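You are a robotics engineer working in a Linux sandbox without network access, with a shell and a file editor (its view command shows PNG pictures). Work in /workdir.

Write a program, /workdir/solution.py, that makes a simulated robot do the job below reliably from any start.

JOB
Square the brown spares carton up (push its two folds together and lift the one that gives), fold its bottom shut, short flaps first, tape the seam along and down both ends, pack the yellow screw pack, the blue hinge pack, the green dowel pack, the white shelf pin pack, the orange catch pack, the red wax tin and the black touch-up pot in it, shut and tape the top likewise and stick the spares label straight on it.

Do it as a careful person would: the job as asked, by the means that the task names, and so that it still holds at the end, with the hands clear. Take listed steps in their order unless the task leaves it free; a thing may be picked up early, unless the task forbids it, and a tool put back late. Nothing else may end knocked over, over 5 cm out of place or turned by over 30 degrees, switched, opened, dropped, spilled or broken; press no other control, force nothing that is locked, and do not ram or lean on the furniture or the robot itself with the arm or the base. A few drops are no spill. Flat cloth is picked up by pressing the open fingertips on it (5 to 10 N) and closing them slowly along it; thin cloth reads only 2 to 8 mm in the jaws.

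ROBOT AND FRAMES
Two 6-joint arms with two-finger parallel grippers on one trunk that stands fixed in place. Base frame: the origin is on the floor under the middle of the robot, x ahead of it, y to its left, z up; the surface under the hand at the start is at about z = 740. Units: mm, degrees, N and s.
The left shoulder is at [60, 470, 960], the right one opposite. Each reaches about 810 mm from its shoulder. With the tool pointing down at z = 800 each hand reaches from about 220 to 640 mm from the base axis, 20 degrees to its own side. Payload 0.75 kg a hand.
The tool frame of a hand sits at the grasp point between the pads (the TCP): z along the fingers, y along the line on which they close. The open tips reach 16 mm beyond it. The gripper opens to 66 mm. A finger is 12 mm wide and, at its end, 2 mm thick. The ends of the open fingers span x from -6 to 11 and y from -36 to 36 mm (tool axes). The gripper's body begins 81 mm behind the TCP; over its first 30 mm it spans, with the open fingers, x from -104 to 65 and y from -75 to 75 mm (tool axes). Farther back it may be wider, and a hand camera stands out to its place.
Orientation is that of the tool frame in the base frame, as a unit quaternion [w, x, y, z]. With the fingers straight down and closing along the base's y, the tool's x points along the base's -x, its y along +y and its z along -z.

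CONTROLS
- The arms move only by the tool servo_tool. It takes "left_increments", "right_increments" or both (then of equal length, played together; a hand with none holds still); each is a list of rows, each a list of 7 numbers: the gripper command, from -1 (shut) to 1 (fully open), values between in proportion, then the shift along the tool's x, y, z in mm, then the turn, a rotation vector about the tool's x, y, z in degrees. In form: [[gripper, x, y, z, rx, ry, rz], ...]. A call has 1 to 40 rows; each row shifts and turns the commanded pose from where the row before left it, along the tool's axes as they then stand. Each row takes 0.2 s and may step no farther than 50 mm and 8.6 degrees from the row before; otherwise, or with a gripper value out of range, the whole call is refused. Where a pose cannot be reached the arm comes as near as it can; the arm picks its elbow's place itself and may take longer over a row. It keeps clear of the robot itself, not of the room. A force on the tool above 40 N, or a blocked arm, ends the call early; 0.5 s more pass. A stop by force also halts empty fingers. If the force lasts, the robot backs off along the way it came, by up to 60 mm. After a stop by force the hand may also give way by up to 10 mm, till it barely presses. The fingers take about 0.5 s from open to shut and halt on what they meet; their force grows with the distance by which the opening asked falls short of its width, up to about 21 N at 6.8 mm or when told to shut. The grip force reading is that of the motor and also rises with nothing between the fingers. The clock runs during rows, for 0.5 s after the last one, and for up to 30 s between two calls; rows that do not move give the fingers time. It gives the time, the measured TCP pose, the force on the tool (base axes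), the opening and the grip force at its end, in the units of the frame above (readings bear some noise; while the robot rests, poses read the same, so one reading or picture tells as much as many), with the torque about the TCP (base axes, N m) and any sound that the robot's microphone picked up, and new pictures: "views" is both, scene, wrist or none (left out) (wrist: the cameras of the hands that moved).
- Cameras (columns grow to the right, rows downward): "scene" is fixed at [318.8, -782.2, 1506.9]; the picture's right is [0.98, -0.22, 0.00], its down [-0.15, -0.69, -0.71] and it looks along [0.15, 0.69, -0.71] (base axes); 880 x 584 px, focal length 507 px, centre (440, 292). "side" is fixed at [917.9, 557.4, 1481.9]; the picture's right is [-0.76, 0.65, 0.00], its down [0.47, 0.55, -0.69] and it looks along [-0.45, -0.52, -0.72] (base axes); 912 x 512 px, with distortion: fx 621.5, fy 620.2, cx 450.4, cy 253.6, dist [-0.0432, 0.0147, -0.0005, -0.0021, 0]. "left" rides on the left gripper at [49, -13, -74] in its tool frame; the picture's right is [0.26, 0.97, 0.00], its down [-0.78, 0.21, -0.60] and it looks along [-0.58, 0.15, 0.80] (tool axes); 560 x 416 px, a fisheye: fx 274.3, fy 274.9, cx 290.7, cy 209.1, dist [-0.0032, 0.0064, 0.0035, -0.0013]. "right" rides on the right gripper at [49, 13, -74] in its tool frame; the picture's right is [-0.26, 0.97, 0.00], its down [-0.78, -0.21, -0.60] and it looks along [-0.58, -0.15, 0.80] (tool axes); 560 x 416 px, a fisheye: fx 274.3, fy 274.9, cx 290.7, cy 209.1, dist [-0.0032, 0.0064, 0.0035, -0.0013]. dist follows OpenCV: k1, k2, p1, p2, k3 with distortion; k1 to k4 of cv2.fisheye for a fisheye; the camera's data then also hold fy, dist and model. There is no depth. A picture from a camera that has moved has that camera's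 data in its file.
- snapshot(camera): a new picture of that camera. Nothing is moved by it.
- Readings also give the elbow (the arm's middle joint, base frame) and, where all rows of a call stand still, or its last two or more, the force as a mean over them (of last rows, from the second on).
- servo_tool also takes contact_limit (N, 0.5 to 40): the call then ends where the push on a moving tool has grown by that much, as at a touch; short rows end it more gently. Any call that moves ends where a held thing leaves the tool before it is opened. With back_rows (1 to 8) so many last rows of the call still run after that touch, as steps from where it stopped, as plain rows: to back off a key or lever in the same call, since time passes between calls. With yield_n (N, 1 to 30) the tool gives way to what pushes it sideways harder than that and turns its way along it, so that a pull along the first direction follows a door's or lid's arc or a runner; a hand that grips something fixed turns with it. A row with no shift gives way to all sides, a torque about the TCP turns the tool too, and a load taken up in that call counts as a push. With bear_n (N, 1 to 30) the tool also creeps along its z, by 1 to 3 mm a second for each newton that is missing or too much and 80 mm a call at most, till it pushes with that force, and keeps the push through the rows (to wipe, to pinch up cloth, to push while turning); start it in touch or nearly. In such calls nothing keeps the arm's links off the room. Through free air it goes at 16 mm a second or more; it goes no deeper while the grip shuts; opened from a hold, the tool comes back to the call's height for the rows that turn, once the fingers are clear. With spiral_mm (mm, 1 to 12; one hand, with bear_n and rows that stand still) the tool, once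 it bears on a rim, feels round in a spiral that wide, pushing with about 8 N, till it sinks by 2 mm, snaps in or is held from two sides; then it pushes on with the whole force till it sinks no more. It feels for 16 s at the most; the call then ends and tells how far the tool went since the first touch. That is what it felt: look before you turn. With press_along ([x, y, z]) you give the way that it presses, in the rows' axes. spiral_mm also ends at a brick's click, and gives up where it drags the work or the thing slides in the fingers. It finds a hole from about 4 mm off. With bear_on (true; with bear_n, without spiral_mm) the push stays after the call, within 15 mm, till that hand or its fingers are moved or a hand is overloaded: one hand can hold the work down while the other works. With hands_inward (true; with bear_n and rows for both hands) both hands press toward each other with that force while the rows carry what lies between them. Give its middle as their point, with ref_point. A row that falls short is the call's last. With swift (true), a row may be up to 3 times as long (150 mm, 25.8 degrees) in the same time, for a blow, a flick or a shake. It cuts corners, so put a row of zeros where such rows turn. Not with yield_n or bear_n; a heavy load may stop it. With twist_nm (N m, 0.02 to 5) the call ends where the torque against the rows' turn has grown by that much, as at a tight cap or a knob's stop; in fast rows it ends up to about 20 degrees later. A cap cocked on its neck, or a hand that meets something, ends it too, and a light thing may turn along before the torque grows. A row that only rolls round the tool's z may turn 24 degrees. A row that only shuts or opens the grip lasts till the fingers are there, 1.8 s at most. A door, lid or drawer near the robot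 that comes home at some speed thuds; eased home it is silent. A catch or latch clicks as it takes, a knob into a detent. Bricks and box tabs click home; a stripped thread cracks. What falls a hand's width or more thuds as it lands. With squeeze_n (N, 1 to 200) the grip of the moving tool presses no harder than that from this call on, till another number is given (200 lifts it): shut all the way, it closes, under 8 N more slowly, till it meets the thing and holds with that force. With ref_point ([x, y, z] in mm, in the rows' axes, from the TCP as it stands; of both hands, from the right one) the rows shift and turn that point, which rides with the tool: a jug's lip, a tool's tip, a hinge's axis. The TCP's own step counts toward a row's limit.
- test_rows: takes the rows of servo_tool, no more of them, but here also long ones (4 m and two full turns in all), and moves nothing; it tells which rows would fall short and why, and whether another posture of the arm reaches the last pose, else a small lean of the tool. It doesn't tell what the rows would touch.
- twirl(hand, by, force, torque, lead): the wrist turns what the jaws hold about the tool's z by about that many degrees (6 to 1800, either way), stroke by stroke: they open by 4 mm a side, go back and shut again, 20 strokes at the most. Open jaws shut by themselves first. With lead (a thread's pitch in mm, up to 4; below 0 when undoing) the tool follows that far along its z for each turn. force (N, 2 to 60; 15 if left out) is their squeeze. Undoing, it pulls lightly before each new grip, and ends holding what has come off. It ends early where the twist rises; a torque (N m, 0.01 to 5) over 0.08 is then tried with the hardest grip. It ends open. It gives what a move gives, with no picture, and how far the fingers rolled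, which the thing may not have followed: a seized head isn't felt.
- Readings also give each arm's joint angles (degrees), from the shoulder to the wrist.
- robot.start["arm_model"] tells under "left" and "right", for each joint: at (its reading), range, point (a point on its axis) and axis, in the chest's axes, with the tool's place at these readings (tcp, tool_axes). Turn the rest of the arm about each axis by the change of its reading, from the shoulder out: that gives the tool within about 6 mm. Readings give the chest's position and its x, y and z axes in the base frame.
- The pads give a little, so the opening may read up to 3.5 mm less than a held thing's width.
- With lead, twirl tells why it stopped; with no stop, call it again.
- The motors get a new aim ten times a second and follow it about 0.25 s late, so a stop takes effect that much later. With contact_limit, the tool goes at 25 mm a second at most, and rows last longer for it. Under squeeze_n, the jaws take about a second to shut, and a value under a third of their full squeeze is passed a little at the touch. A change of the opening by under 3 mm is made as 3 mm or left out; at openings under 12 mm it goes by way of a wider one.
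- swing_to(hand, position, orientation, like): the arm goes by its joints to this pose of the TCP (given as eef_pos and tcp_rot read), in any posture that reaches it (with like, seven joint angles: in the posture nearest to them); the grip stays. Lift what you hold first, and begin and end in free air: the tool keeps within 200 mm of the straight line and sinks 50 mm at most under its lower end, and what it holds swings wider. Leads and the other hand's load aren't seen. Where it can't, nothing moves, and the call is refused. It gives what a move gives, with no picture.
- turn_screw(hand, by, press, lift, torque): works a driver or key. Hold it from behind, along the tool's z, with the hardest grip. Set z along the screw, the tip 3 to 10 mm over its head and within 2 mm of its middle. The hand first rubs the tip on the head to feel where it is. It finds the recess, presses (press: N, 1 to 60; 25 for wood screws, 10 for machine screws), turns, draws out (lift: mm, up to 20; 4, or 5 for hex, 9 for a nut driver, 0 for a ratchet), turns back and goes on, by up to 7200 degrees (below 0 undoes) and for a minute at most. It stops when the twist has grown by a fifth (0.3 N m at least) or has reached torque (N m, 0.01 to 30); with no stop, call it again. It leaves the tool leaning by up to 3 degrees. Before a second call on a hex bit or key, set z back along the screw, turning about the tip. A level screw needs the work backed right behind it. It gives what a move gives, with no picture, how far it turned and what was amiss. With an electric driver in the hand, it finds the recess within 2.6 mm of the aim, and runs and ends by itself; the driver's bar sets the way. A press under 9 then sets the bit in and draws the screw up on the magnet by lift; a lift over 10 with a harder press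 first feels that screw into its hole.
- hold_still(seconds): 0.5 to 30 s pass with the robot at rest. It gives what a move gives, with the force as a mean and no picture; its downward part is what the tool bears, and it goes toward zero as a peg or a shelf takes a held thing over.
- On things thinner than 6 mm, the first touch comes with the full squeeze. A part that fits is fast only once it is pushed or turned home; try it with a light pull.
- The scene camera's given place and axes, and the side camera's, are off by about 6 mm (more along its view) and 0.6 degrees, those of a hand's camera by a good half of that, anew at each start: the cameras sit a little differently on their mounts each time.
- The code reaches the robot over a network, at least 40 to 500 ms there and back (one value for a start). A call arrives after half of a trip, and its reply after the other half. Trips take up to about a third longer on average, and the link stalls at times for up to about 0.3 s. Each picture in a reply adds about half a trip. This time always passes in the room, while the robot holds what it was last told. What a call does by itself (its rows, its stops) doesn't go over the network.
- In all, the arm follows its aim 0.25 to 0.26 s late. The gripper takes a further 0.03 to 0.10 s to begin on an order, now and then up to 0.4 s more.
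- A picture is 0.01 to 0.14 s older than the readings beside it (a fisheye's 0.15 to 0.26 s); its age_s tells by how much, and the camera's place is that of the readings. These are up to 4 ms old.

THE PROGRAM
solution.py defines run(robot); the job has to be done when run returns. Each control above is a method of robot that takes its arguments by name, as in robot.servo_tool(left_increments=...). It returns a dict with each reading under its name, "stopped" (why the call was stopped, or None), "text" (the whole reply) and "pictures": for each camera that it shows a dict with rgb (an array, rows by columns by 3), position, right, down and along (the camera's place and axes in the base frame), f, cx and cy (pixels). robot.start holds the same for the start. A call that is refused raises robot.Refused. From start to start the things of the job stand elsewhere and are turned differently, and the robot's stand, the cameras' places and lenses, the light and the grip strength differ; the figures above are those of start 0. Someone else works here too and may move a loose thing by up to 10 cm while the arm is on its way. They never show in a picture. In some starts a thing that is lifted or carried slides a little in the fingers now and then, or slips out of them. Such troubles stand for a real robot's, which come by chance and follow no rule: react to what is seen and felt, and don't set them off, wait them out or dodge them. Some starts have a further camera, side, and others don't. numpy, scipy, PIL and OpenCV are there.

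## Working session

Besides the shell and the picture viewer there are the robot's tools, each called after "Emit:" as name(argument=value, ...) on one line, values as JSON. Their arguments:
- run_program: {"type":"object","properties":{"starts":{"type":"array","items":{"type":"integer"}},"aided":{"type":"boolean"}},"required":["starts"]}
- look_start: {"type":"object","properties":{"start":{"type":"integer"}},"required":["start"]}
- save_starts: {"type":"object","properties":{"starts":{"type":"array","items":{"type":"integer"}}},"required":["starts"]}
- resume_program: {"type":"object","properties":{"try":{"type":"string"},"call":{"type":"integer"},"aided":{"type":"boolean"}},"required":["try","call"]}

Start 0 reads:
t: 0.0
left_eef_pos: [387.3, 319.9, 1022.0]
left_tcp_rot: [-0.01, 0.002, 1.0, 0.005]
left_contact_force: [0.8, -0.5, -0.1]
left_ft_torque: [0.03, 0.01, -0.04]
left_width: 65.9
left_grip_force: 0.0
left_joint angles: [24.7, 1.3, 0.0, 95.7, 0.0, 84.2, 24.5]
left_elbow: [120.1, 442.0, 1259.2]
right_eef_pos: [344.2, -71.6, 994.0]
right_tcp_rot: [-0.006, -0.004, 1.0, -0.01]
right_contact_force: [-0.1, -0.2, 0.5]
right_ft_torque: [-0.03, 0.02, 0.02]
right_width: 65.9
right_grip_force: 0.0
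right_joint angles: [54.5, 28.1, 0.0, 62.4, 0.0, 90.8, 54.1]
right_elbow: [173.1, -311.9, 1197.1]
chest position: [0.0, -0.0, 960.1]
chest axes: [[1.0, 0.0, 0.0], [0.0, 1.0, 0.0], [0.0, 0.0, 1.0]]
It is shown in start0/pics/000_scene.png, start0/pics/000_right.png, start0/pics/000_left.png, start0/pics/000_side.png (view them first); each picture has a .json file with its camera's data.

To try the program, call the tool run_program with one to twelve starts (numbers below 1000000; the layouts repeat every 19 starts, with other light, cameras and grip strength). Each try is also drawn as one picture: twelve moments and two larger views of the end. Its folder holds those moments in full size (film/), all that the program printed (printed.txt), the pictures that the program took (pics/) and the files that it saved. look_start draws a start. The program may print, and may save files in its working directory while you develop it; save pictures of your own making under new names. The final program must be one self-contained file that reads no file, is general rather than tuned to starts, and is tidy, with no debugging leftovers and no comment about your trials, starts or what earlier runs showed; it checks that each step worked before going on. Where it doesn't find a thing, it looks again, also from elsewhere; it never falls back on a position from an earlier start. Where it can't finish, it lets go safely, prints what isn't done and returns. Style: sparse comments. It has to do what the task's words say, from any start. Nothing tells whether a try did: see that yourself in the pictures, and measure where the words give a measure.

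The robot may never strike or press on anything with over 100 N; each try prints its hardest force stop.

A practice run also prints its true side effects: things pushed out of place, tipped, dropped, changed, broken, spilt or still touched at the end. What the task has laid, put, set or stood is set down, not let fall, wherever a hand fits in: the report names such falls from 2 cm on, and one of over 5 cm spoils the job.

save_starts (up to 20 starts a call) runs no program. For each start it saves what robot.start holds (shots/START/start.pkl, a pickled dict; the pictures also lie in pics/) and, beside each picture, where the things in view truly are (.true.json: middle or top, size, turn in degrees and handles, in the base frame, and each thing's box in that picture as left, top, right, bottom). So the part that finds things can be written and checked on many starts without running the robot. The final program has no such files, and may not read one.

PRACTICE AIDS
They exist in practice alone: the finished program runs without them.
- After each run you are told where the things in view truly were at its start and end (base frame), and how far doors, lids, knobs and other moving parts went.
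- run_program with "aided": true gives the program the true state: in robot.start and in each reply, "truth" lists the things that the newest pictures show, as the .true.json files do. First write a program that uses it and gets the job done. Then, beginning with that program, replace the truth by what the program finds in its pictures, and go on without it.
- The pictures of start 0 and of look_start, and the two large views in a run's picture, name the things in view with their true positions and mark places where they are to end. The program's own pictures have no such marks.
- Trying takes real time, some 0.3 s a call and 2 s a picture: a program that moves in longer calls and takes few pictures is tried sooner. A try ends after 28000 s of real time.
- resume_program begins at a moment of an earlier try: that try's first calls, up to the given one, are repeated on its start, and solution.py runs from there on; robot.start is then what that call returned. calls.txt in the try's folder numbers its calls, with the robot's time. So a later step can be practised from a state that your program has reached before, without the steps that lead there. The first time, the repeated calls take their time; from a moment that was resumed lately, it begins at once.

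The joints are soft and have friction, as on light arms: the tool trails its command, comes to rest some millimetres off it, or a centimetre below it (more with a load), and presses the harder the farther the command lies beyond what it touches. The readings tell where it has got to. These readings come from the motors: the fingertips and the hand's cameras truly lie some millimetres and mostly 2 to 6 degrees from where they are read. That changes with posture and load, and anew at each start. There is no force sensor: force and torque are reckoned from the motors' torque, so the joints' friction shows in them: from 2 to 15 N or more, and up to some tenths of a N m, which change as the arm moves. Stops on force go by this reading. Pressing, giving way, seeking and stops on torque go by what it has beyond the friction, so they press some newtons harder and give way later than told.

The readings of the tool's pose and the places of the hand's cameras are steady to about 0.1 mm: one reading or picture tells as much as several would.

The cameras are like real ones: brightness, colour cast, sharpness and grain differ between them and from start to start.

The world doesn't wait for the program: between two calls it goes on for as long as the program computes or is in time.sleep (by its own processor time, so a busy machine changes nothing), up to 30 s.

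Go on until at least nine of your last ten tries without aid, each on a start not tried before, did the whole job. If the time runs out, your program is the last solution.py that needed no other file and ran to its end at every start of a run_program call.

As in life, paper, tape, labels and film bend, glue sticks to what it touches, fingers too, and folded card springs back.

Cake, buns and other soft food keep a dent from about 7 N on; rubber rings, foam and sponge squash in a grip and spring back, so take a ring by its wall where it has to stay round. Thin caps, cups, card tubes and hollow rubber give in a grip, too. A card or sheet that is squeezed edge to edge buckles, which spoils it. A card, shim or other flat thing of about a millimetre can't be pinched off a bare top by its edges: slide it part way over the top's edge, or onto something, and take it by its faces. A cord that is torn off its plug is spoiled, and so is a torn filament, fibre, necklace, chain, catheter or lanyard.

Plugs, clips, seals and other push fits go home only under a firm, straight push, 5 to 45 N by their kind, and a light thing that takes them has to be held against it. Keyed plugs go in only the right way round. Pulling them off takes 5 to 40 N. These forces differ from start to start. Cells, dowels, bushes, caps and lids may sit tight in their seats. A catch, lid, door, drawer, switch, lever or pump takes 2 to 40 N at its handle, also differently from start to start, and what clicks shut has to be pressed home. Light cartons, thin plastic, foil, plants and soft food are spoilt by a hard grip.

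```bash
cd /workdir; ls -laR . | head -100; nproc; free -g; python3 --version
```

```text
.:
total 16
drwxr-xr-x  4 agent agent 4096 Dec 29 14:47 .
drwxr-xr-x 22 root  root  4096 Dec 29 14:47 ..
drwxr-xr-x  2 agent agent 4096 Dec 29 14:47 pics
drwxr-xr-x  3 agent agent 4096 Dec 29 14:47 start0

./pics:
total 8
drwxr-xr-x 2 agent agent 4096 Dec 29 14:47 .
drwxr-xr-x 4 agent agent 4096 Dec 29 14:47 ..

./start0:
total 12
drwxr-xr-x 3 agent agent 4096 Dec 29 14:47 .
drwxr-xr-x 4 agent agent 4096 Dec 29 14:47 ..
drwxr-xr-x 2 agent agent 4096 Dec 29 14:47 pics

./start0/pics:
total 2020
drwxr-xr-x 2 agent agent   4096 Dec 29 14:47 .
drwxr-xr-x 3 agent agent   4096 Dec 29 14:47 ..
-rw-r--r-- 1 agent agent    272 Jan  1  1970 000_left.json
-rw-r--r-- 1 agent agent 368318 Jan  1  1970 000_left.png
-rw-r--r-- 1 agent agent    273 Jan  1  1970 000_right.json
-rw-r--r-- 1 agent agent 291448 Jan  1  1970 000_right.png
-rw-r--r-- 1 agent agent    195 Jan  1  1970 000_scene.json
-rw-r--r-- 1 agent agent 752803 Jan  1  1970 000_scene.png
-rw-r--r-- 1 agent agent    276 Jan  1  1970 000_side.json
-rw-r--r-- 1 agent agent 623205 Jan  1  1970 000_side.png
2
               total        used        free      shared  buff/cache   available
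Mem:               3           0           3           0           0           3
Swap:              0           0           0
Python 3.13.15
```

View /workdir/start0/pics/000_scene.png

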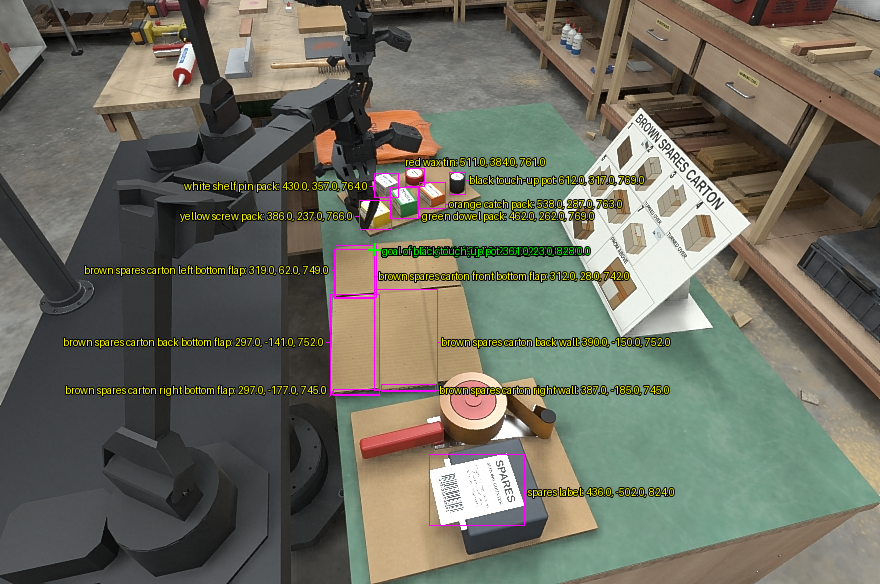

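View /workdir/start0/pics/000_side.png

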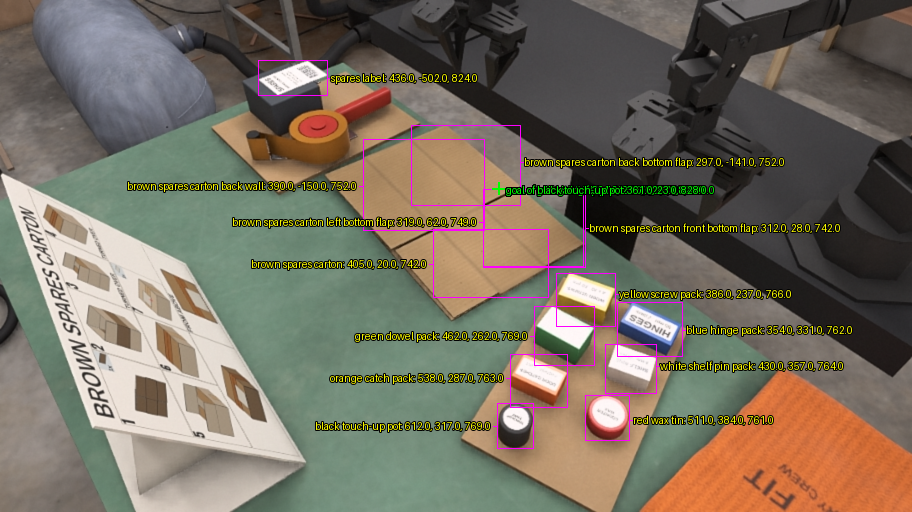

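View /workdir/start0/pics/000_left.png

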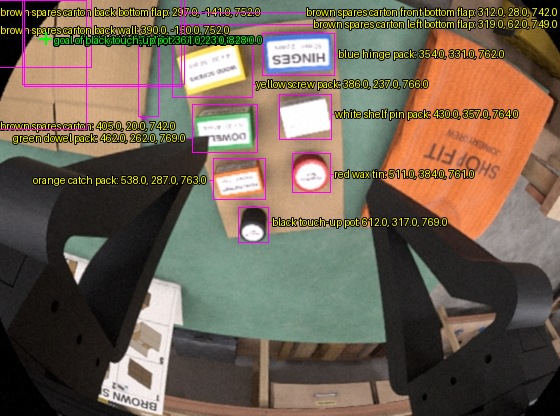

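View /workdir/start0/pics/000_right.png

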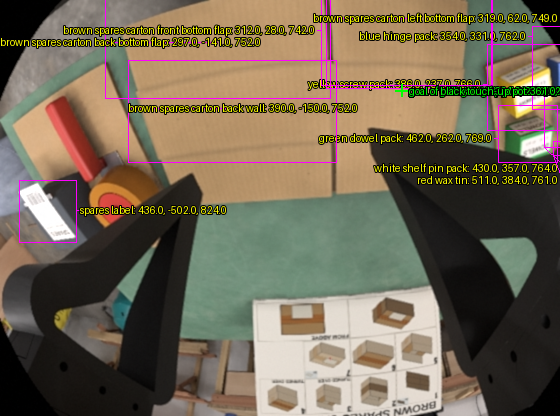

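Emit:
save_starts(starts=[0,1,2,3,4,5,6,7,8,9,10,11,12,13,14,15,16,17,18])

```text
shots/0: start.pkl, pics/000_scene.true.json, pics/000_right.true.json, pics/000_left.true.json, pics/000_side.true.json
shots/1: start.pkl, pics/000_scene.true.json, pics/000_right.true.json, pics/000_left.true.json, pics/000_side.true.json
shots/2: start.pkl, pics/000_scene.true.json, pics/000_right.true.json, pics/000_left.true.json, pics/000_side.true.json
shots/3: start.pkl, pics/000_scene.true.json, pics/000_right.true.json, pics/000_left.true.json, pics/000_side.true.json
shots/4: start.pkl, pics/000_scene.true.json, pics/000_right.true.json, pics/000_left.true.json, pics/000_side.true.json
shots/5: start.pkl, pics/000_scene.true.json, pics/000_right.true.json, pics/000_left.true.json, pics/000_side.true.json
shots/6: start.pkl, pics/000_scene.true.json, pics/000_right.true.json, pics/000_left.true.json, pics/000_side.true.json
shots/7: start.pkl, pics/000_scene.true.json, pics/000_right.true.json, pics/000_left.true.json, pics/000_side.true.json
shots/8: start.pkl, pics/000_scene.true.json, pics/000_right.true.json, pics/000_left.true.json, pics/000_side.true.json
shots/9: start.pkl, pics/000_scene.true.json, pics/000_right.true.json, pics/000_left.true.json, pics/000_side.true.json
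shots/10: start.pkl, pics/000_scene.true.json, pics/000_right.true.json, pics/000_left.true.json, pics/000_side.true.json
shots/11: start.pkl, pics/000_scene.true.json, pics/000_right.true.json, pics/000_left.true.json, pics/000_side.true.json
shots/12: start.pkl, pics/000_scene.true.json, pics/000_right.true.json, pics/000_left.true.json, pics/000_side.true.json
shots/13: start.pkl, pics/000_scene.true.json, pics/000_right.true.json, pics/000_left.true.json, pics/000_side.true.json
shots/14: start.pkl, pics/000_scene.true.json, pics/000_right.true.json, pics/000_left.true.json, pics/000_side.true.json
shots/15: start.pkl, pics/000_scene.true.json, pics/000_right.true.json, pics/000_left.true.json, pics/000_side.true.json
shots/16: start.pkl, pics/000_scene.true.json, pics/000_right.true.json, pics/000_left.true.json, pics/000_side.true.json
shots/17: start.pkl, pics/000_scene.true.json, pics/000_right.true.json, pics/000_left.true.json, pics/000_side.true.json
shots/18: start.pkl, pics/000_scene.true.json, pics/000_right.true.json, pics/000_left.true.json, pics/000_side.true.json
```

```bash
cd /workdir; cat start0/pics/*.json; pip list 2>/dev/null; ls -R shots | head -40
```

```text
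{"position": [339.9, 306.2, 1097.0], "right": [-0.2523, 0.9675, 0.0144], "down": [0.7866, 0.1965, 0.5854], "along": [0.5636, 0.159, -0.8106], "f": 274.3, "cx": 290.7, "cy": 209.1, "fy": 274.9, "dist": [-0.0032, 0.0064, 0.0035, -0.0013], "model": "fisheye", "age_s": 0.203}{"position": [296.2, -57.5, 1067.6], "right": [0.2503, 0.9679, -0.0209], "down": [0.7839, -0.19, 0.5911], "along": [0.5682, -0.1643, -0.8063], "f": 274.3, "cx": 290.7, "cy": 209.1, "fy": 274.9, "dist": [-0.0032, 0.0064, 0.0035, -0.0013], "model": "fisheye", "age_s": 0.218}{"position": [318.8, -782.2, 1506.9], "right": [0.9759, -0.2184, 0.0], "down": [-0.1549, -0.692, -0.7051], "along": [0.154, 0.6881, -0.7091], "f": 507.1, "cx": 440.0, "cy": 292.0, "age_s": 0.083}{"position": [917.9, 557.4, 1481.9], "right": [-0.7603, 0.6495, 0.0], "down": [0.4699, 0.5501, -0.6903], "along": [-0.4484, -0.5249, -0.7235], "f": 621.5, "cx": 450.4, "cy": 253.6, "fy": 620.2, "dist": [-0.0432, 0.0147, -0.0005, -0.0021, 0], "model": "radial", "age_s": 0.062}shots:
0
1
10
11
12
13
14
15
16
17
18
2
3
4
5
6
7
8
9

shots/0:
pics
start.pkl

shots/0/pics:
000_left.json
000_left.png
000_left.true.json
000_right.json
000_right.png
000_right.true.json
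000_scene.json
000_scene.png
000_scene.true.json
000_side.json
000_side.png
000_side.true.json

shots/1:
```

```bash
cd /workdir; python3 -c "
import pickle,json,numpy as np
s=pickle.load(open('shots/0/start.pkl','rb'))
for k,v in s.items():
    if k=='pictures':
        for c,p in v.items(): print(c,{a:(b if a!='rgb' else b.shape) for a,b in p.items()})
    else: print(k,':',v)
"; python3 -c "
import json
for c in ['scene','side']:
  d=json.load(open('/workdir/shots/0/pics/000_%s.true.json'%c))
  print(type(d))
  for x in (d if isinstance(d,list) else d.items()): print(x)
  print()
"; python3 -c "import scipy, cv2, PIL, numpy; print(scipy.__version__, cv2.__version__, PIL.__version__, numpy.__version__)"; python3 -c "import matplotlib; print(matplotlib.__version__)"; python3 -c "import mujoco"
```

```text
stopped : None
text : t: 0.0
left_eef_pos: [387.3, 319.9, 1022.0]
left_tcp_rot: [-0.01, 0.002, 1.0, 0.005]
left_contact_force: [0.8, -0.5, -0.1]
left_ft_torque: [0.03, 0.01, -0.04]
left_width: 65.9
left_grip_force: 0.0
left_joint angles: [24.7, 1.3, 0.0, 95.7, 0.0, 84.2, 24.5]
left_elbow: [120.1, 442.0, 1259.2]
right_eef_pos: [344.2, -71.6, 994.0]
right_tcp_rot: [-0.006, -0.004, 1.0, -0.01]
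right_contact_force: [-0.1, -0.2, 0.5]
right_ft_torque: [-0.03, 0.02, 0.02]
right_width: 65.9
right_grip_force: 0.0
right_joint angles: [54.5, 28.1, 0.0, 62.4, 0.0, 90.8, 54.1]
right_elbow: [173.1, -311.9, 1197.1]
chest position: [0.0, -0.0, 960.1]
chest axes: [[1.0, 0.0, 0.0], [0.0, 1.0, 0.0], [0.0, 0.0, 1.0]]
t : 0.0
left_eef_pos : [387.3, 319.9, 1022.0]
left_tcp_rot : [-0.01, 0.002, 1.0, 0.005]
left_contact_force : [0.8, -0.5, -0.1]
left_ft_torque : [0.03, 0.01, -0.04]
left_width : 65.9
left_grip_force : 0.0
left_joint angles : [24.7, 1.3, 0.0, 95.7, 0.0, 84.2, 24.5]
left_elbow : [120.1, 442.0, 1259.2]
right_eef_pos : [344.2, -71.6, 994.0]
right_tcp_rot : [-0.006, -0.004, 1.0, -0.01]
right_contact_force : [-0.1, -0.2, 0.5]
right_ft_torque : [-0.03, 0.02, 0.02]
right_width : 65.9
right_grip_force : 0.0
right_joint angles : [54.5, 28.1, 0.0, 62.4, 0.0, 90.8, 54.1]
right_elbow : [173.1, -311.9, 1197.1]
chest position : [0.0, -0.0, 960.1]
chest axes : [[1.0, 0.0, 0.0], [0.0, 1.0, 0.0], [0.0, 0.0, 1.0]]
scene {'position': array([ 318.8, -782.2, 1506.9]), 'right': array([ 0.9759, -0.2184,  0.    ]), 'down': array([-0.1549, -0.692 , -0.7051]), 'along': array([ 0.154 ,  0.6881, -0.7091]), 'f': 507.1, 'cx': 440.0, 'cy': 292.0, 'age_s': 0.083, 'rgb': (584, 880, 3)}
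right {'position': array([ 296.2,  -57.5, 1067.6]), 'right': array([ 0.2503,  0.9679, -0.0209]), 'down': array([ 0.7839, -0.19  ,  0.5911]), 'along': array([ 0.5682, -0.1643, -0.8063]), 'f': 274.3, 'cx': 290.7, 'cy': 209.1, 'fy': 274.9, 'dist': array([-0.0032,  0.0064,  0.0035, -0.0013]), 'model': 'fisheye', 'age_s': 0.218, 'rgb': (416, 560, 3)}
left {'position': array([ 339.9,  306.2, 1097. ]), 'right': array([-0.2523,  0.9675,  0.0144]), 'down': array([0.7866, 0.1965, 0.5854]), 'along': array([ 0.5636,  0.159 , -0.8106]), 'f': 274.3, 'cx': 290.7, 'cy': 209.1, 'fy': 274.9, 'dist': array([-0.0032,  0.0064,  0.0035, -0.0013]), 'model': 'fisheye', 'age_s': 0.203, 'rgb': (416, 560, 3)}
side {'position': array([ 917.9,  557.4, 1481.9]), 'right': array([-0.7603,  0.6495,  0.    ]), 'down': array([ 0.4699,  0.5501, -0.6903]), 'along': array([-0.4484, -0.5249, -0.7235]), 'f': 621.5, 'cx': 450.4, 'cy': 253.6, 'fy': 620.2, 'dist': array([-0.0432,  0.0147, -0.0005, -0.0021,  0.    ]), 'model': 'radial', 'age_s': 0.062, 'rgb': (512, 912, 3)}
arm_model : {'left': {'at': [24.67, 1.34, 0.0, 95.69, -0.05, 84.19, 24.46], 'range': [[-175.0, 175.0], [-104.0, 70.0], [0.0, 0.0], [2.0, 178.0], [-175.0, 175.0], [-105.0, 126.0], [-175.0, 175.0]], 'point': [[60.0, 470.0, -48.0], [60.0, 470.0, 0.0], [60.0, 470.0, 0.0], [120.5, 442.2, 298.5], [300.9, 359.4, 274.0], [391.1, 318.0, 261.8], [389.1, 319.0, 157.0]], 'axis': [[0.0, 0.0, -1.0], [0.4173, 0.9088, 0.0], [0.0, 0.0, 0.0], [0.4173, 0.9088, 0.0], [-0.9019, 0.4142, 0.1225], [0.4174, 0.9087, 0.0008], [0.0191, -0.0097, 0.9998]], 'slides': [False, False, False, False, False, False, False], 'tcp': [387.3, 319.9, 62.1], 'tool_axes': [[-0.9998, 0.0028, 0.0184], [0.0029, 0.9999, 0.0096], [-0.0183, 0.0097, -0.9998]]}, 'right': {'at': [54.49, 28.12, 0.0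, 62.45, 0.0, 90.79, 54.07], 'range': [[-175.0, 175.0], [-104.0, 70.0], [0.0, 0.0], [2.0, 178.0], [-175.0, 175.0], [-105.0, 126.0], [-175.0, 175.0]], 'point': [[60.0, -470.0, -48.1], [60.0, -470.0, 0.0], [60.0, -470.0, 0.0], [172.6, -312.1, 236.5], [288.8, -149.4, 234.5], [346.9, -68.0, 233.5], [345.4, -70.0, 128.8]], 'axis': [[0.0, 0.0, 1.0], [-0.814, 0.5808, 0.0], [0.0, 0.0, 0.0], [-0.814, 0.5808, 0.0], [0.5808, 0.814, -0.0099], [-0.814, 0.5808, -0.0001], [-0.0137, -0.0193, -0.9997]], 'slides': [False, False, False, False, False, False, False], 'tcp': [344.2, -71.8, 33.9], 'tool_axes': [[-0.9999, -0.0064, 0.013], [-0.0067, 0.9998, -0.0192], [-0.0129, -0.0193, -0.9997]]}}
<class 'dict'>
('time_s', 0.0)
('things', [{'name': 'brown spares carton', 'centre': [405.0, 20.0, 742.0], 'size': [240.0, 101.0, 4.0], 'yaw': -95.0, 'tilt': 0, 'foot_top_z': [740.0, 743.0]}, {'name': 'yellow screw pack', 'centre': [386.0, 237.0, 766.0], 'size': [72.0, 48.0, 35.0], 'yaw': -67.0, 'tilt': 0, 'foot_top_z': [749.0, 784.0], 'box': [359, 200, 391, 229]}, {'name': 'brown spares carton inside', 'top': [361.0, 23.0, 828.0], 'size': [228.0, 158.0], 'yaw': -95.0}, {'name': 'blue hinge pack', 'centre': [354.0, 331.0, 762.0], 'size': [76.0, 44.0, 26.0], 'yaw': -74.0, 'tilt': 0, 'foot_top_z': [749.0, 775.0]}, {'name': 'green dowel pack', 'centre': [462.0, 262.0, 769.0], 'size': [68.0, 45.0, 40.0], 'yaw': -76.0, 'tilt': 0, 'foot_top_z': [749.0, 789.0], 'box': [390, 187, 418, 218]}, {'name': 'white shelf pin pack', 'centre': [430.0, 357.0, 764.0], 'size': [56.0, 40.0, 30.0], 'yaw': -65.0, 'tilt': 0, 'foot_top_z': [749.0, 779.0], 'box': [374, 173, 398, 197]}, {'name': 'orange catch pack', 'centre': [538.0, 287.0, 763.0], 'size': [64.0, 40.0, 28.0], 'yaw': -69.0, 'tilt': 0, 'foot_top_z': [749.0, 777.0],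 'box': [419, 182, 445, 208]}, {'name': 'red wax tin', 'centre': [511.0, 384.0, 761.0], 'size': [52.0, 52.0, 24.0], 'yaw': -71.0, 'tilt': 0, 'foot_top_z': [749.0, 773.0], 'box': [405, 168, 424, 186]}, {'name': 'black touch-up pot', 'centre': [612.0, 317.0, 769.0], 'size': [42.0, 42.0, 40.0], 'yaw': -71.0, 'tilt': 0, 'foot_top_z': [749.0, 789.0], 'box': [449, 172, 465, 194]}, {'name': 'spares label', 'centre': [436.0, -502.0, 824.0], 'size': [76.0, 114.0, 0.0], 'yaw': -90.0, 'tilt': 0, 'foot_top_z': [823.0, 825.0], 'box': [429, 454, 524, 525]}, {'name': 'brown spares carton back bottom flap', 'centre': [297.0, -141.0, 752.0], 'handles': [[258.0, -177.0, 752.0]], 'moves': 'turns', 'axis': [-0.09, -1.0, 0.0], 'pivot': [340.0, -145.0, 752.0], 'now': 0.0, 'shut_open': [90.0, 0.0], 'box': [330, 294, 379, 394]}, {'name': 'brown spares carton back wall', 'centre': [390.0, -150.0, 752.0], 'moves': 'turns', 'axis': [-1.0, 0.09, 0.0], 'pivot': [379.0, -269.0, 750.0], 'now': 178.0, 'shut_open': [90.0, 0.0], 'box': [374, 289, 437, 390]}, {'name': 'brown spares carton front bottom flap', 'centre': [312.0, 28.0, 742.0], 'handles': [[280.0, 70.0, 742.0]], 'moves': 'turns', 'axis': [0.09, 1.0, 0.0], 'pivot': [355.0, 24.0, 742.0], 'now': 0.0, 'shut_open': [90.0, 0.0], 'box': [334, 249, 374, 298]}, {'name': 'brown spares carton right bottom flap', 'centre': [297.0, -177.0, 745.0], 'handles': [[265.0, -146.0, 744.0]], 'moves': 'turns', 'axis': [0.09, 1.0, -0.03], 'pivot': [340.0, -181.0, 745.0], 'now': -0.0, 'shut_open': [90.0, 0.0], 'box': [333, 389, 379, 395]}, {'name': 'brown spares carton left bottom flap', 'centre': [319.0, 62.0, 749.0], 'handles': [[281.0, 38.0, 750.0]], 'moves': 'turns', 'axis': [-0.09, -1.0, 0.03], 'pivot': [362.0, 59.0, 749.0], 'now': 0.0, 'shut_open': [90.0, 0.0],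 'box': [335, 245, 376, 297]}, {'name': 'brown spares carton right wall', 'centre': [387.0, -185.0, 745.0], 'moves': 'turns', 'axis': [-1.0, 0.09, 0.0], 'pivot': [394.0, -100.0, 743.0], 'now': 2.0, 'shut_open': [90.0, 0.0], 'box': [381, 384, 435, 391]}])

<class 'dict'>
('time_s', 0.0)
('things', [{'name': 'brown spares carton', 'centre': [405.0, 20.0, 742.0], 'size': [240.0, 101.0, 4.0], 'yaw': -95.0, 'tilt': 0, 'foot_top_z': [740.0, 743.0], 'box': [433, 229, 548, 297]}, {'name': 'yellow screw pack', 'centre': [386.0, 237.0, 766.0], 'size': [72.0, 48.0, 35.0], 'yaw': -67.0, 'tilt': 0, 'foot_top_z': [749.0, 784.0], 'box': [556, 273, 615, 326]}, {'name': 'brown spares carton inside', 'top': [361.0, 23.0, 828.0], 'size': [228.0, 158.0], 'yaw': -95.0}, {'name': 'blue hinge pack', 'centre': [354.0, 331.0, 762.0], 'size': [76.0, 44.0, 26.0], 'yaw': -74.0, 'tilt': 0, 'foot_top_z': [749.0, 775.0], 'box': [617, 302, 682, 356]}, {'name': 'green dowel pack', 'centre': [462.0, 262.0, 769.0], 'size': [68.0, 45.0, 40.0], 'yaw': -76.0, 'tilt': 0, 'foot_top_z': [749.0, 789.0], 'box': [534, 306, 594, 365]}, {'name': 'white shelf pin pack', 'centre': [430.0, 357.0, 764.0], 'size': [56.0, 40.0, 30.0], 'yaw': -65.0, 'tilt': 0, 'foot_top_z': [749.0, 779.0], 'box': [605, 344, 656, 393]}, {'name': 'orange catch pack', 'centre': [538.0, 287.0, 763.0], 'size': [64.0, 40.0, 28.0], 'yaw': -69.0, 'tilt': 0, 'foot_top_z': [749.0, 777.0], 'box': [510, 354, 567, 407]}, {'name': 'red wax tin', 'centre': [511.0, 384.0, 761.0], 'size': [52.0, 52.0, 24.0], 'yaw': -71.0, 'tilt': 0, 'foot_top_z': [749.0, 773.0], 'box': [585, 395, 629, 440]}, {'name': 'black touch-up pot', 'centre': [612.0, 317.0, 769.0], 'size': [42.0, 42.0, 40.0], 'yaw': -71.0, 'tilt': 0, 'foot_top_z': [749.0, 789.0], 'box': [497, 403, 533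, 448]}, {'name': 'spares label', 'centre': [436.0, -502.0, 824.0], 'size': [76.0, 114.0, 0.0], 'yaw': -90.0, 'tilt': 0, 'foot_top_z': [823.0, 825.0], 'box': [258, 60, 327, 95]}, {'name': 'brown spares carton back bottom flap', 'centre': [297.0, -141.0, 752.0], 'handles': [[258.0, -177.0, 752.0]], 'moves': 'turns', 'axis': [-0.09, -1.0, 0.0], 'pivot': [340.0, -145.0, 752.0], 'now': 0.0, 'shut_open': [90.0, 0.0], 'box': [411, 125, 520, 205]}, {'name': 'brown spares carton back wall', 'centre': [390.0, -150.0, 752.0], 'moves': 'turns', 'axis': [-1.0, 0.09, 0.0], 'pivot': [379.0, -269.0, 750.0], 'now': 178.0, 'shut_open': [90.0, 0.0], 'box': [363, 139, 484, 230]}, {'name': 'brown spares carton front bottom flap', 'centre': [312.0, 28.0, 742.0], 'handles': [[280.0, 70.0, 742.0]], 'moves': 'turns', 'axis': [0.09, 1.0, 0.0], 'pivot': [355.0, 24.0, 742.0], 'now': 0.0, 'shut_open': [90.0, 0.0], 'box': [483, 189, 585, 267]}, {'name': 'brown spares carton right bottom flap', 'centre': [297.0, -177.0, 745.0], 'handles': [[265.0, -146.0, 744.0]], 'moves': 'turns', 'axis': [0.09, 1.0, -0.03], 'pivot': [340.0, -181.0, 745.0], 'now': -0.0, 'shut_open': [90.0, 0.0]}, {'name': 'brown spares carton left bottom flap', 'centre': [319.0, 62.0, 749.0], 'handles': [[281.0, 38.0, 750.0]], 'moves': 'turns', 'axis': [-0.09, -1.0, 0.03], 'pivot': [362.0, 59.0, 749.0], 'now': 0.0, 'shut_open': [90.0, 0.0], 'box': [483, 189, 583, 266]}, {'name': 'brown spares carton right wall', 'centre': [387.0, -185.0, 745.0], 'moves': 'turns', 'axis': [-1.0, 0.09, 0.0], 'pivot': [394.0, -100.0, 743.0], 'now': 2.0, 'shut_open': [90.0, 0.0]}])

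1.16.1 4.12.0 12.3.0 2.3.5Traceback (most recent call last):
  File "<string>", line 1, in <module>
    import matplotlib; print(matplotlib.__version__)
    ^^^^^^^^^^^^^^^^^
ModuleNotFoundError: No module named 'matplotlib'
```

View /workdir/shots/0/pics/000_scene.png

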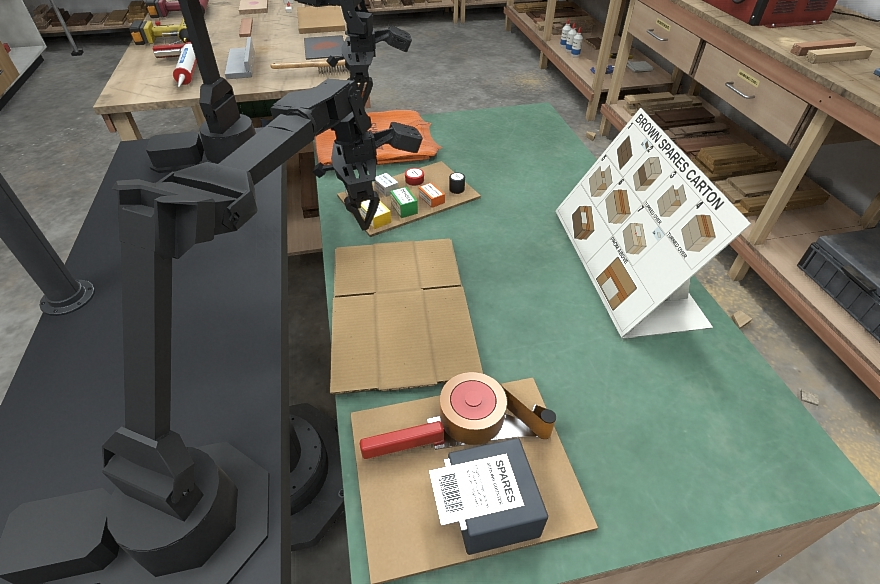

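```bash
cd /workdir; mkdir -p v; cat > tools.py <<'E'
import json,pickle,numpy as np,cv2,glob,os
def truth(n):
    d={}
    for c in ['scene','side','left','right']:
        f=f'shots/{n}/pics/000_{c}.true.json'
        if os.path.exists(f):
            for t in json.load(open(f))['things']: d.setdefault(t['name'],t)
    return d
def montage(files,cols,scale,out,labels=None):
    ims=[cv2.imread(f) if isinstance(f,str) else f for f in files]
    ims=[cv2.resize(i,None,fx=scale,fy=scale,interpolation=cv2.INTER_AREA if scale<1 else cv2.INTER_CUBIC) for i in ims]
    h=max(i.shape[0] for i in ims); w=max(i.shape[1] for i in ims)
    rows=(len(ims)+cols-1)//cols
    M=np.zeros((rows*h,cols*w,3),np.uint8)
    for k,i in enumerate(ims):
        r,c=divmod(k,cols); M[r*h:r*h+i.shape[0],c*w:c*w+i.shape[1]]=i
        if labels: cv2.putText(M,str(labels[k]),(c*w+4,r*h+18),0,0.6,(0,255,255),2)
    cv2.imwrite(out,M)
E
python3 -c "
from tools import *
montage([f'shots/{n}/pics/000_scene.png' for n in range(1,10)],3,0.62,'v/m1.png',list(range(1,10)))
montage([f'shots/{n}/pics/000_scene.png' for n in range(10,19)],3,0.62,'v/m2.png',list(range(10,19)))
for n in range(19):
    d=truth(n); s=pickle.load(open(f'shots/{n}/start.pkl','rb'))
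    c=d.get('brown spares carton'); l=d.get('spares label'); i=d.get('brown spares carton inside')
    print(n,c['centre'],c['size'],c['yaw'],c['foot_top_z'],'in',i['top'],i['size'],'lab',l and (l['centre'],l['yaw']),'cam',s['pictures']['scene']['position'],s['pictures']['side']['position'],s['chest position'])
"
```

```text
0 [405.0, 20.0, 742.0] [240.0, 101.0, 4.0] -95.0 [740.0, 743.0] in [361.0, 23.0, 828.0] [228.0, 158.0] lab ([436.0, -502.0, 824.0], -90.0) cam [ 318.8 -782.2 1506.9] [ 917.9  557.4 1481.9] [0.0, -0.0, 960.1]
1 [420.0, 28.0, 742.0] [240.0, 101.0, 4.0] -91.0 [740.0, 743.0] in [375.0, 29.0, 828.0] [228.0, 158.0] lab ([488.0, -485.0, 824.0], -97.0) cam [1090.9 -149.  1641.4] [ 138.2 1036.5 2201. ] [0.0, -0.1, 960.0]
2 [382.0, 31.0, 742.0] [240.0, 101.0, 4.0] -88.0 [740.0, 743.0] in [337.0, 29.0, 828.0] [228.0, 158.0] lab ([453.0, -473.0, 824.0], -89.0) cam [ 194.3  730.2 1357.1] [ 374.3 -776.9 1515.7] [0.1, -0.1, 959.9]
3 [455.0, 18.0, 742.0] [240.0, 101.0, 4.0] -92.0 [740.0, 743.0] in [411.0, 20.0, 828.0] [228.0, 158.0] lab ([447.0, -498.0, 824.0], -84.0) cam [ 391.1 -748.  1654.4] [ -83.4  626.5 1914.4] [-0.0, -0.0, 960.0]
4 [391.0, 29.0, 742.0] [240.0, 101.0, 4.0] -86.0 [740.0, 743.0] in [346.0, 26.0, 828.0] [228.0, 158.0] lab ([448.0, -476.0, 824.0], -82.0) cam [1001.1  318.4 1494.6] [  55.6  453.3 1618.5] [0.0, 0.1, 959.9]
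5 [437.0, 70.0, 742.0] [240.0, 101.0, 4.0] -101.0 [740.0, 743.0] in [393.0, 79.0, 828.0] [228.0, 158.0] lab ([464.0, -508.0, 824.0], -86.0) cam [ -11.  1367.1 1758.5] [ 198.2  749.  1388.9] [0.2, 0.0, 959.9]Traceback (most recent call last):
  File "<string>", line 8, in <module>
    print(n,c['centre'],c['size'],c['yaw'],c['foot_top_z'],'in',i['top'],i['size'],'lab',l and (l['centre'],l['yaw']),'cam',s['pictures']['scene']['position'],s['pictures']['side']['position'],s['chest position'])
            ~^^^^^^^^^^
TypeError: 'NoneType' object is not subscriptable
```

View /workdir/v/m1.png

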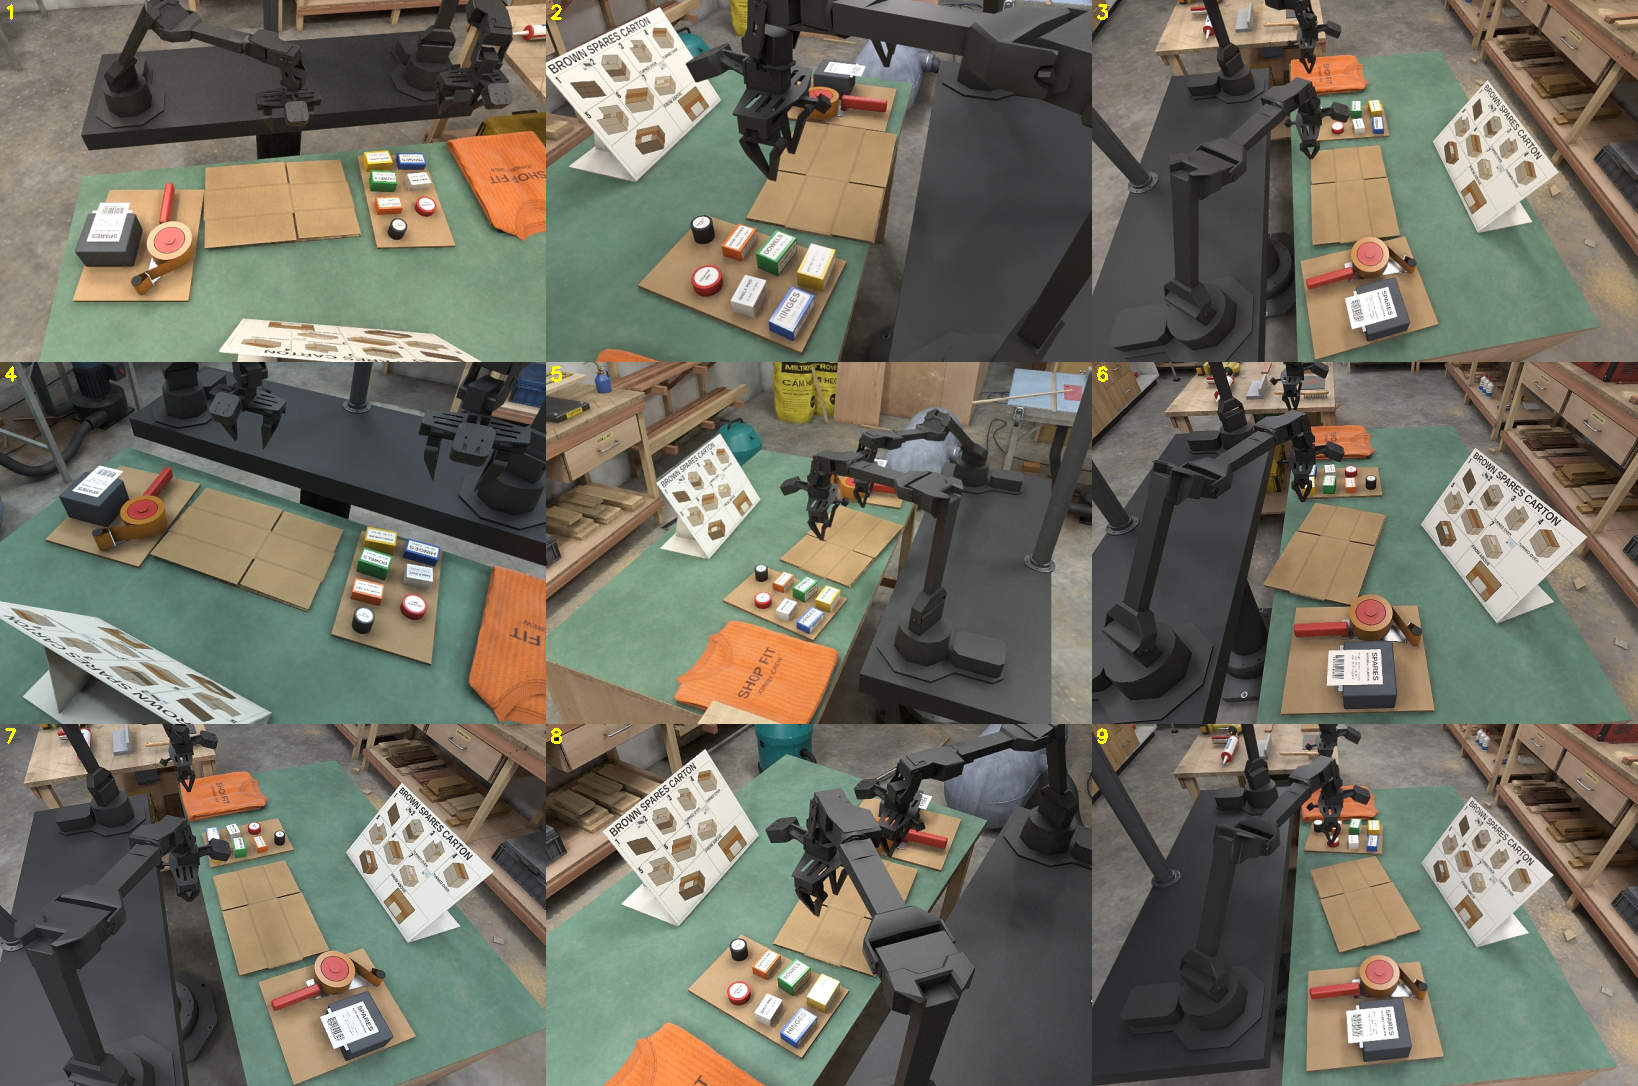

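```bash
cd /workdir; python3 -c "
from tools import *
for n in range(19):
    d=truth(n); s=pickle.load(open(f'shots/{n}/start.pkl','rb'))
    c=d.get('brown spares carton'); l=d.get('spares label'); i=d.get('brown spares carton inside'); b=d.get('brown spares carton back wall')
    print(n,c and (c['centre'],c['yaw']),'piv',b and b['pivot'],'lab',l and (l['centre'],l['yaw']),'cam',s['pictures']['scene']['position'].round(),'side' in s['pictures'], s['left_eef_pos'],s['right_eef_pos'])
for n in range(19):
    d=truth(n)
    print(n,[ (k.split()[0],[int(a) for a in v['centre'][:2]],int(v['yaw'])) for k,v in sorted(d.items()) if 'pack' in k or 'tin' in k or 'pot' in k])
print(set(k for n in range(19) for k in truth(n)))
im=cv2.imread('shots/6/pics/000_scene.png')[130:430,520:820]
im2=cv2.imread('shots/2/pics/000_scene.png')[0:300,0:300]
montage([im,im2],2,2.7,'v/a.png')
"
```

```text
0 ([405.0, 20.0, 742.0], -95.0) piv [379.0, -269.0, 750.0] lab ([436.0, -502.0, 824.0], -90.0) cam [ 319. -782. 1507.] True [387.3, 319.9, 1022.0] [344.2, -71.6, 994.0]
1 ([420.0, 28.0, 742.0], -91.0) piv [413.0, -262.0, 750.0] lab ([488.0, -485.0, 824.0], -97.0) cam [1091. -149. 1641.] True [397.6, 375.9, 1005.0] [349.7, -29.6, 955.7]
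2 ([382.0, 31.0, 742.0], -88.0) piv [392.0, -259.0, 750.0] lab ([453.0, -473.0, 824.0], -89.0) cam [ 194.  730. 1357.] True [367.1, 300.9, 1031.6] [282.9, -55.6, 1048.8]
3 ([455.0, 18.0, 742.0], -92.0) piv [444.0, -272.0, 750.0] lab ([447.0, -498.0, 824.0], -84.0) cam [ 391. -748. 1654.] True [367.7, 281.2, 1030.9] [344.6, -70.2, 980.8]
4 ([391.0, 29.0, 742.0], -86.0) piv [410.0, -260.0, 750.0] lab ([448.0, -476.0, 824.0], -82.0) cam [1001.  318. 1495.] True [372.0, 338.8, 1068.9] [344.5, -72.5, 1007.7]
5 ([437.0, 70.0, 742.0], -101.0) piv [381.0, -214.0, 750.0] lab ([464.0, -508.0, 824.0], -86.0) cam [ -11. 1367. 1758.] True [373.6, 323.3, 1019.8] [350.8, 7.8, 954.8]
6 None piv [346.0, -246.0, 750.0] lab ([465.0, -494.0, 824.0], -93.0) cam [ 458. -806. 1497.] True [320.7, 269.5, 1066.3] [349.9, -26.9, 955.3]
7 ([485.0, 38.0, 742.0], -90.0) piv [485.0, -251.0, 750.0] lab ([561.0, -480.0, 824.0], -88.0) cam [ 312. -666. 1602.] True [334.8, 307.9, 1030.2] [278.0, -76.9, 957.8]
8 ([423.0, 41.0, 742.0], -80.0) piv [474.0, -245.0, 750.0] lab ([470.0, -481.0, 824.0], -81.0) cam [   5.  810. 1729.] True [336.1, 249.8, 1076.9] [342.9, -76.8, 981.4]
9 ([413.0, 23.0, 742.0], -76.0) piv [482.0, -258.0, 750.0] lab ([417.0, -545.0, 824.0], -90.0) cam [ 364. -847. 1576.] True [345.4, 235.6, 1070.1] [349.1, -39.8, 1010.6]
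10 ([442.0, 68.0, 742.0], -91.0) piv [438.0, -222.0, 750.0] lab ([510.0, -480.0, 824.0], -90.0) cam [ 411.  746. 1410.] True [356.5, 366.4, 1084.9] [348.0, -46.2, 1015.6]
11 ([460.0, 41.0, 742.0], -88.0) piv [472.0, -249.0, 750.0] lab ([508.0, -474.0, 824.0], -90.0) cam [ 475.  699. 1582.] True [335.9, 249.5, 1042.7] [346.8, -60.3, 1005.9]
12 ([458.0, 62.0, 742.0], -92.0) piv [448.0, -227.0, 750.0] lab ([530.0, -507.0, 824.0], -81.0) cam [ -77.  355. 1568.] True [351.6, 279.9, 1021.4] [350.1, -13.3, 955.4]
13 ([430.0, 26.0, 742.0], -98.0) piv [389.0, -261.0, 750.0] lab ([500.0, -492.0, 824.0], -85.0) cam [  51.  582. 1593.] True [366.8, 330.9, 1045.1] [350.2, -12.0, 955.0]
14 ([401.0, 42.0, 742.0], -78.0) piv [460.0, -242.0, 750.0] lab ([420.0, -474.0, 824.0], -82.0) cam [ -563. -1026.  1932.] True [415.2, 432.7, 989.6] [349.2, -42.6, 1017.4]
15 ([419.0, 47.0, 742.0], -92.0) piv None lab ([506.0, -473.0, 824.0], -81.0) cam [ 140. -722. 1492.] True [456.4, 322.6, 984.6] [282.6, -59.9, 1068.9]
16 ([416.0, 28.0, 742.0], -87.0) piv [433.0, -261.0, 750.0] lab ([435.0, -497.0, 824.0], -100.0) cam [ 937. -412. 1601.] True [390.4, 278.8, 1026.4] [344.6, -70.7, 988.7]
17 ([403.0, 52.0, 742.0], -87.0) piv [417.0, -237.0, 750.0] lab ([435.0, -500.0, 824.0], -97.0) cam [  75.  339. 1665.] True [405.9, 411.2, 980.1] [350.3, -15.8, 955.2]
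18 ([451.0, 16.0, 742.0], -85.0) piv [474.0, -273.0, 750.0] lab ([496.0, -496.0, 824.0], -86.0) cam [ 188. -718. 1531.] True [351.9, 225.8, 1071.5] [286.2, -29.0, 1039.5]
0 [('black', [612, 317], -71), ('blue', [354, 331], -74), ('green', [462, 262], -76), ('orange', [538, 287], -69), ('red', [511, 384], -71), ('white', [430, 357], -65), ('yellow', [386, 237], -67)]
1 [('black', [567, 229], -96), ('blue', [338, 348], -99), ('green', [407, 240], -101), ('orange', [487, 232], -94), ('red', [502, 331], -96), ('white', [417, 340], -90), ('yellow', [328, 248], -92)]
2 [('black', [567, 229], -97), ('blue', [340, 351], -100), ('green', [407, 243], -102), ('orange', [487, 233], -95), ('red', [503, 332], -97), ('white', [419, 342], -91), ('yellow', [328, 252], -93)]
3 [('black', [372, 339], 86), ('blue', [606, 230], 83), ('green', [532, 334], 81), ('orange', [452, 339], 88), ('red', [441, 240], 86), ('white', [526, 235], 92), ('yellow', [612, 329], 90)]
4 [('black', [504, 271], -82), ('blue', [253, 333], -85), ('green', [346, 245], -87), ('orange', [425, 255], -80), ('red', [417, 355], -82), ('white', [333, 344], -76), ('yellow', [266, 234], -78)]
5 [('black', [600, 275], -100), ('blue', [379, 410], -103), ('green', [441, 298], -105), ('orange', [520, 284], -98), ('red', [542, 382], -100), ('white', [458, 396], -94), ('yellow', [362, 311], -96)]
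6 [('black', [574, 263], -92), ('blue', [336, 365], -95), ('green', [414, 263], -97), ('orange', [494, 261], -90), ('red', [501, 360], -92), ('white', [416, 363], -86), ('yellow', [334, 265], -88)]
7 [('black', [630, 255], -90), ('blue', [390, 350], -93), ('green', [470, 250], -95), ('orange', [550, 250], -88), ('red', [555, 350], -90), ('white', [470, 350], -84), ('yellow', [390, 250], -86)]
8 [('black', [580, 255], -90), ('blue', [340, 350], -93), ('green', [420, 250], -95), ('orange', [500, 250], -88), ('red', [505, 350], -90), ('white', [420, 350], -84), ('yellow', [340, 250], -86)]
9 [('black', [289, 366], 81), ('blue', [511, 234], 78), ('green', [448, 346], 76), ('orange', [369, 359], 83), ('red', [348, 261], 81), ('white', [432, 247], 87), ('yellow', [527, 333], 85)]
10 [('black', [576, 260], -91), ('blue', [337, 359], -94), ('green', [416, 258], -96), ('orange', [496, 257], -89), ('red', [502, 356], -91), ('white', [417, 358], -85), ('yellow', [336, 259], -87)]
11 [('black', [565, 274], -96), ('blue', [336, 393], -99), ('green', [406, 285], -101), ('orange', [485, 277], -94), ('red', [500, 376], -96), ('white', [416, 385], -90), ('yellow', [326, 293], -92)]
12 [('black', [580, 255], -90), ('blue', [340, 350], -93), ('green', [420, 250], -95), ('orange', [500, 250], -88), ('red', [505, 350], -90), ('white', [420, 350], -84), ('yellow', [340, 250], -86)]
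13 [('black', [551, 238], -113), ('blue', [367, 419], -116), ('green', [402, 295], -118), ('orange', [475, 264], -111), ('red', [519, 354], -113), ('white', [441, 387], -107), ('yellow', [328, 327], -109)]
14 [('black', [545, 301], -96), ('blue', [316, 419], -99), ('green', [385, 312], -101), ('orange', [465, 304], -94), ('red', [480, 403], -96), ('white', [395, 412], -90), ('yellow', [306, 320], -92)]
15 [('black', [580, 255], -90), ('blue', [340, 350], -93), ('green', [420, 250], -95), ('orange', [500, 250], -88), ('red', [505, 350], -90), ('white', [420, 350], -84), ('yellow', [340, 250], -86)]
16 [('black', [527, 251], -89), ('blue', [286, 344], -92), ('green', [367, 245], -94), ('orange', [447, 245], -87), ('red', [451, 345], -89), ('white', [366, 345], -83), ('yellow', [287, 244], -85)]
17 [('black', [580, 255], -90), ('blue', [340, 350], -93), ('green', [420, 250], -95), ('orange', [500, 250], -88), ('red', [505, 350], -90), ('white', [420, 350], -84), ('yellow', [340, 250], -86)]
18 [('black', [630, 255], -90), ('blue', [390, 350], -93), ('green', [470, 250], -95), ('orange', [550, 250], -88), ('red', [555, 350], -90), ('white', [470, 350], -84), ('yellow', [390, 250], -86)]
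{'green dowel pack', 'brown spares carton back bottom flap', 'brown spares carton inside', 'yellow screw pack', 'red wax tin', 'brown spares carton left top flap', 'brown spares carton front bottom flap', 'blue hinge pack', 'spares label', 'orange catch pack', 'white shelf pin pack', 'spares board', 'black touch-up pot', 'brown spares carton front top flap', 'brown spares carton', 'brown spares carton back top flap', 'brown spares carton back wall', 'brown spares carton left wall', 'brown spares carton right wall', 'brown spares carton left bottom flap', 'brown spares carton right bottom flap'}
```

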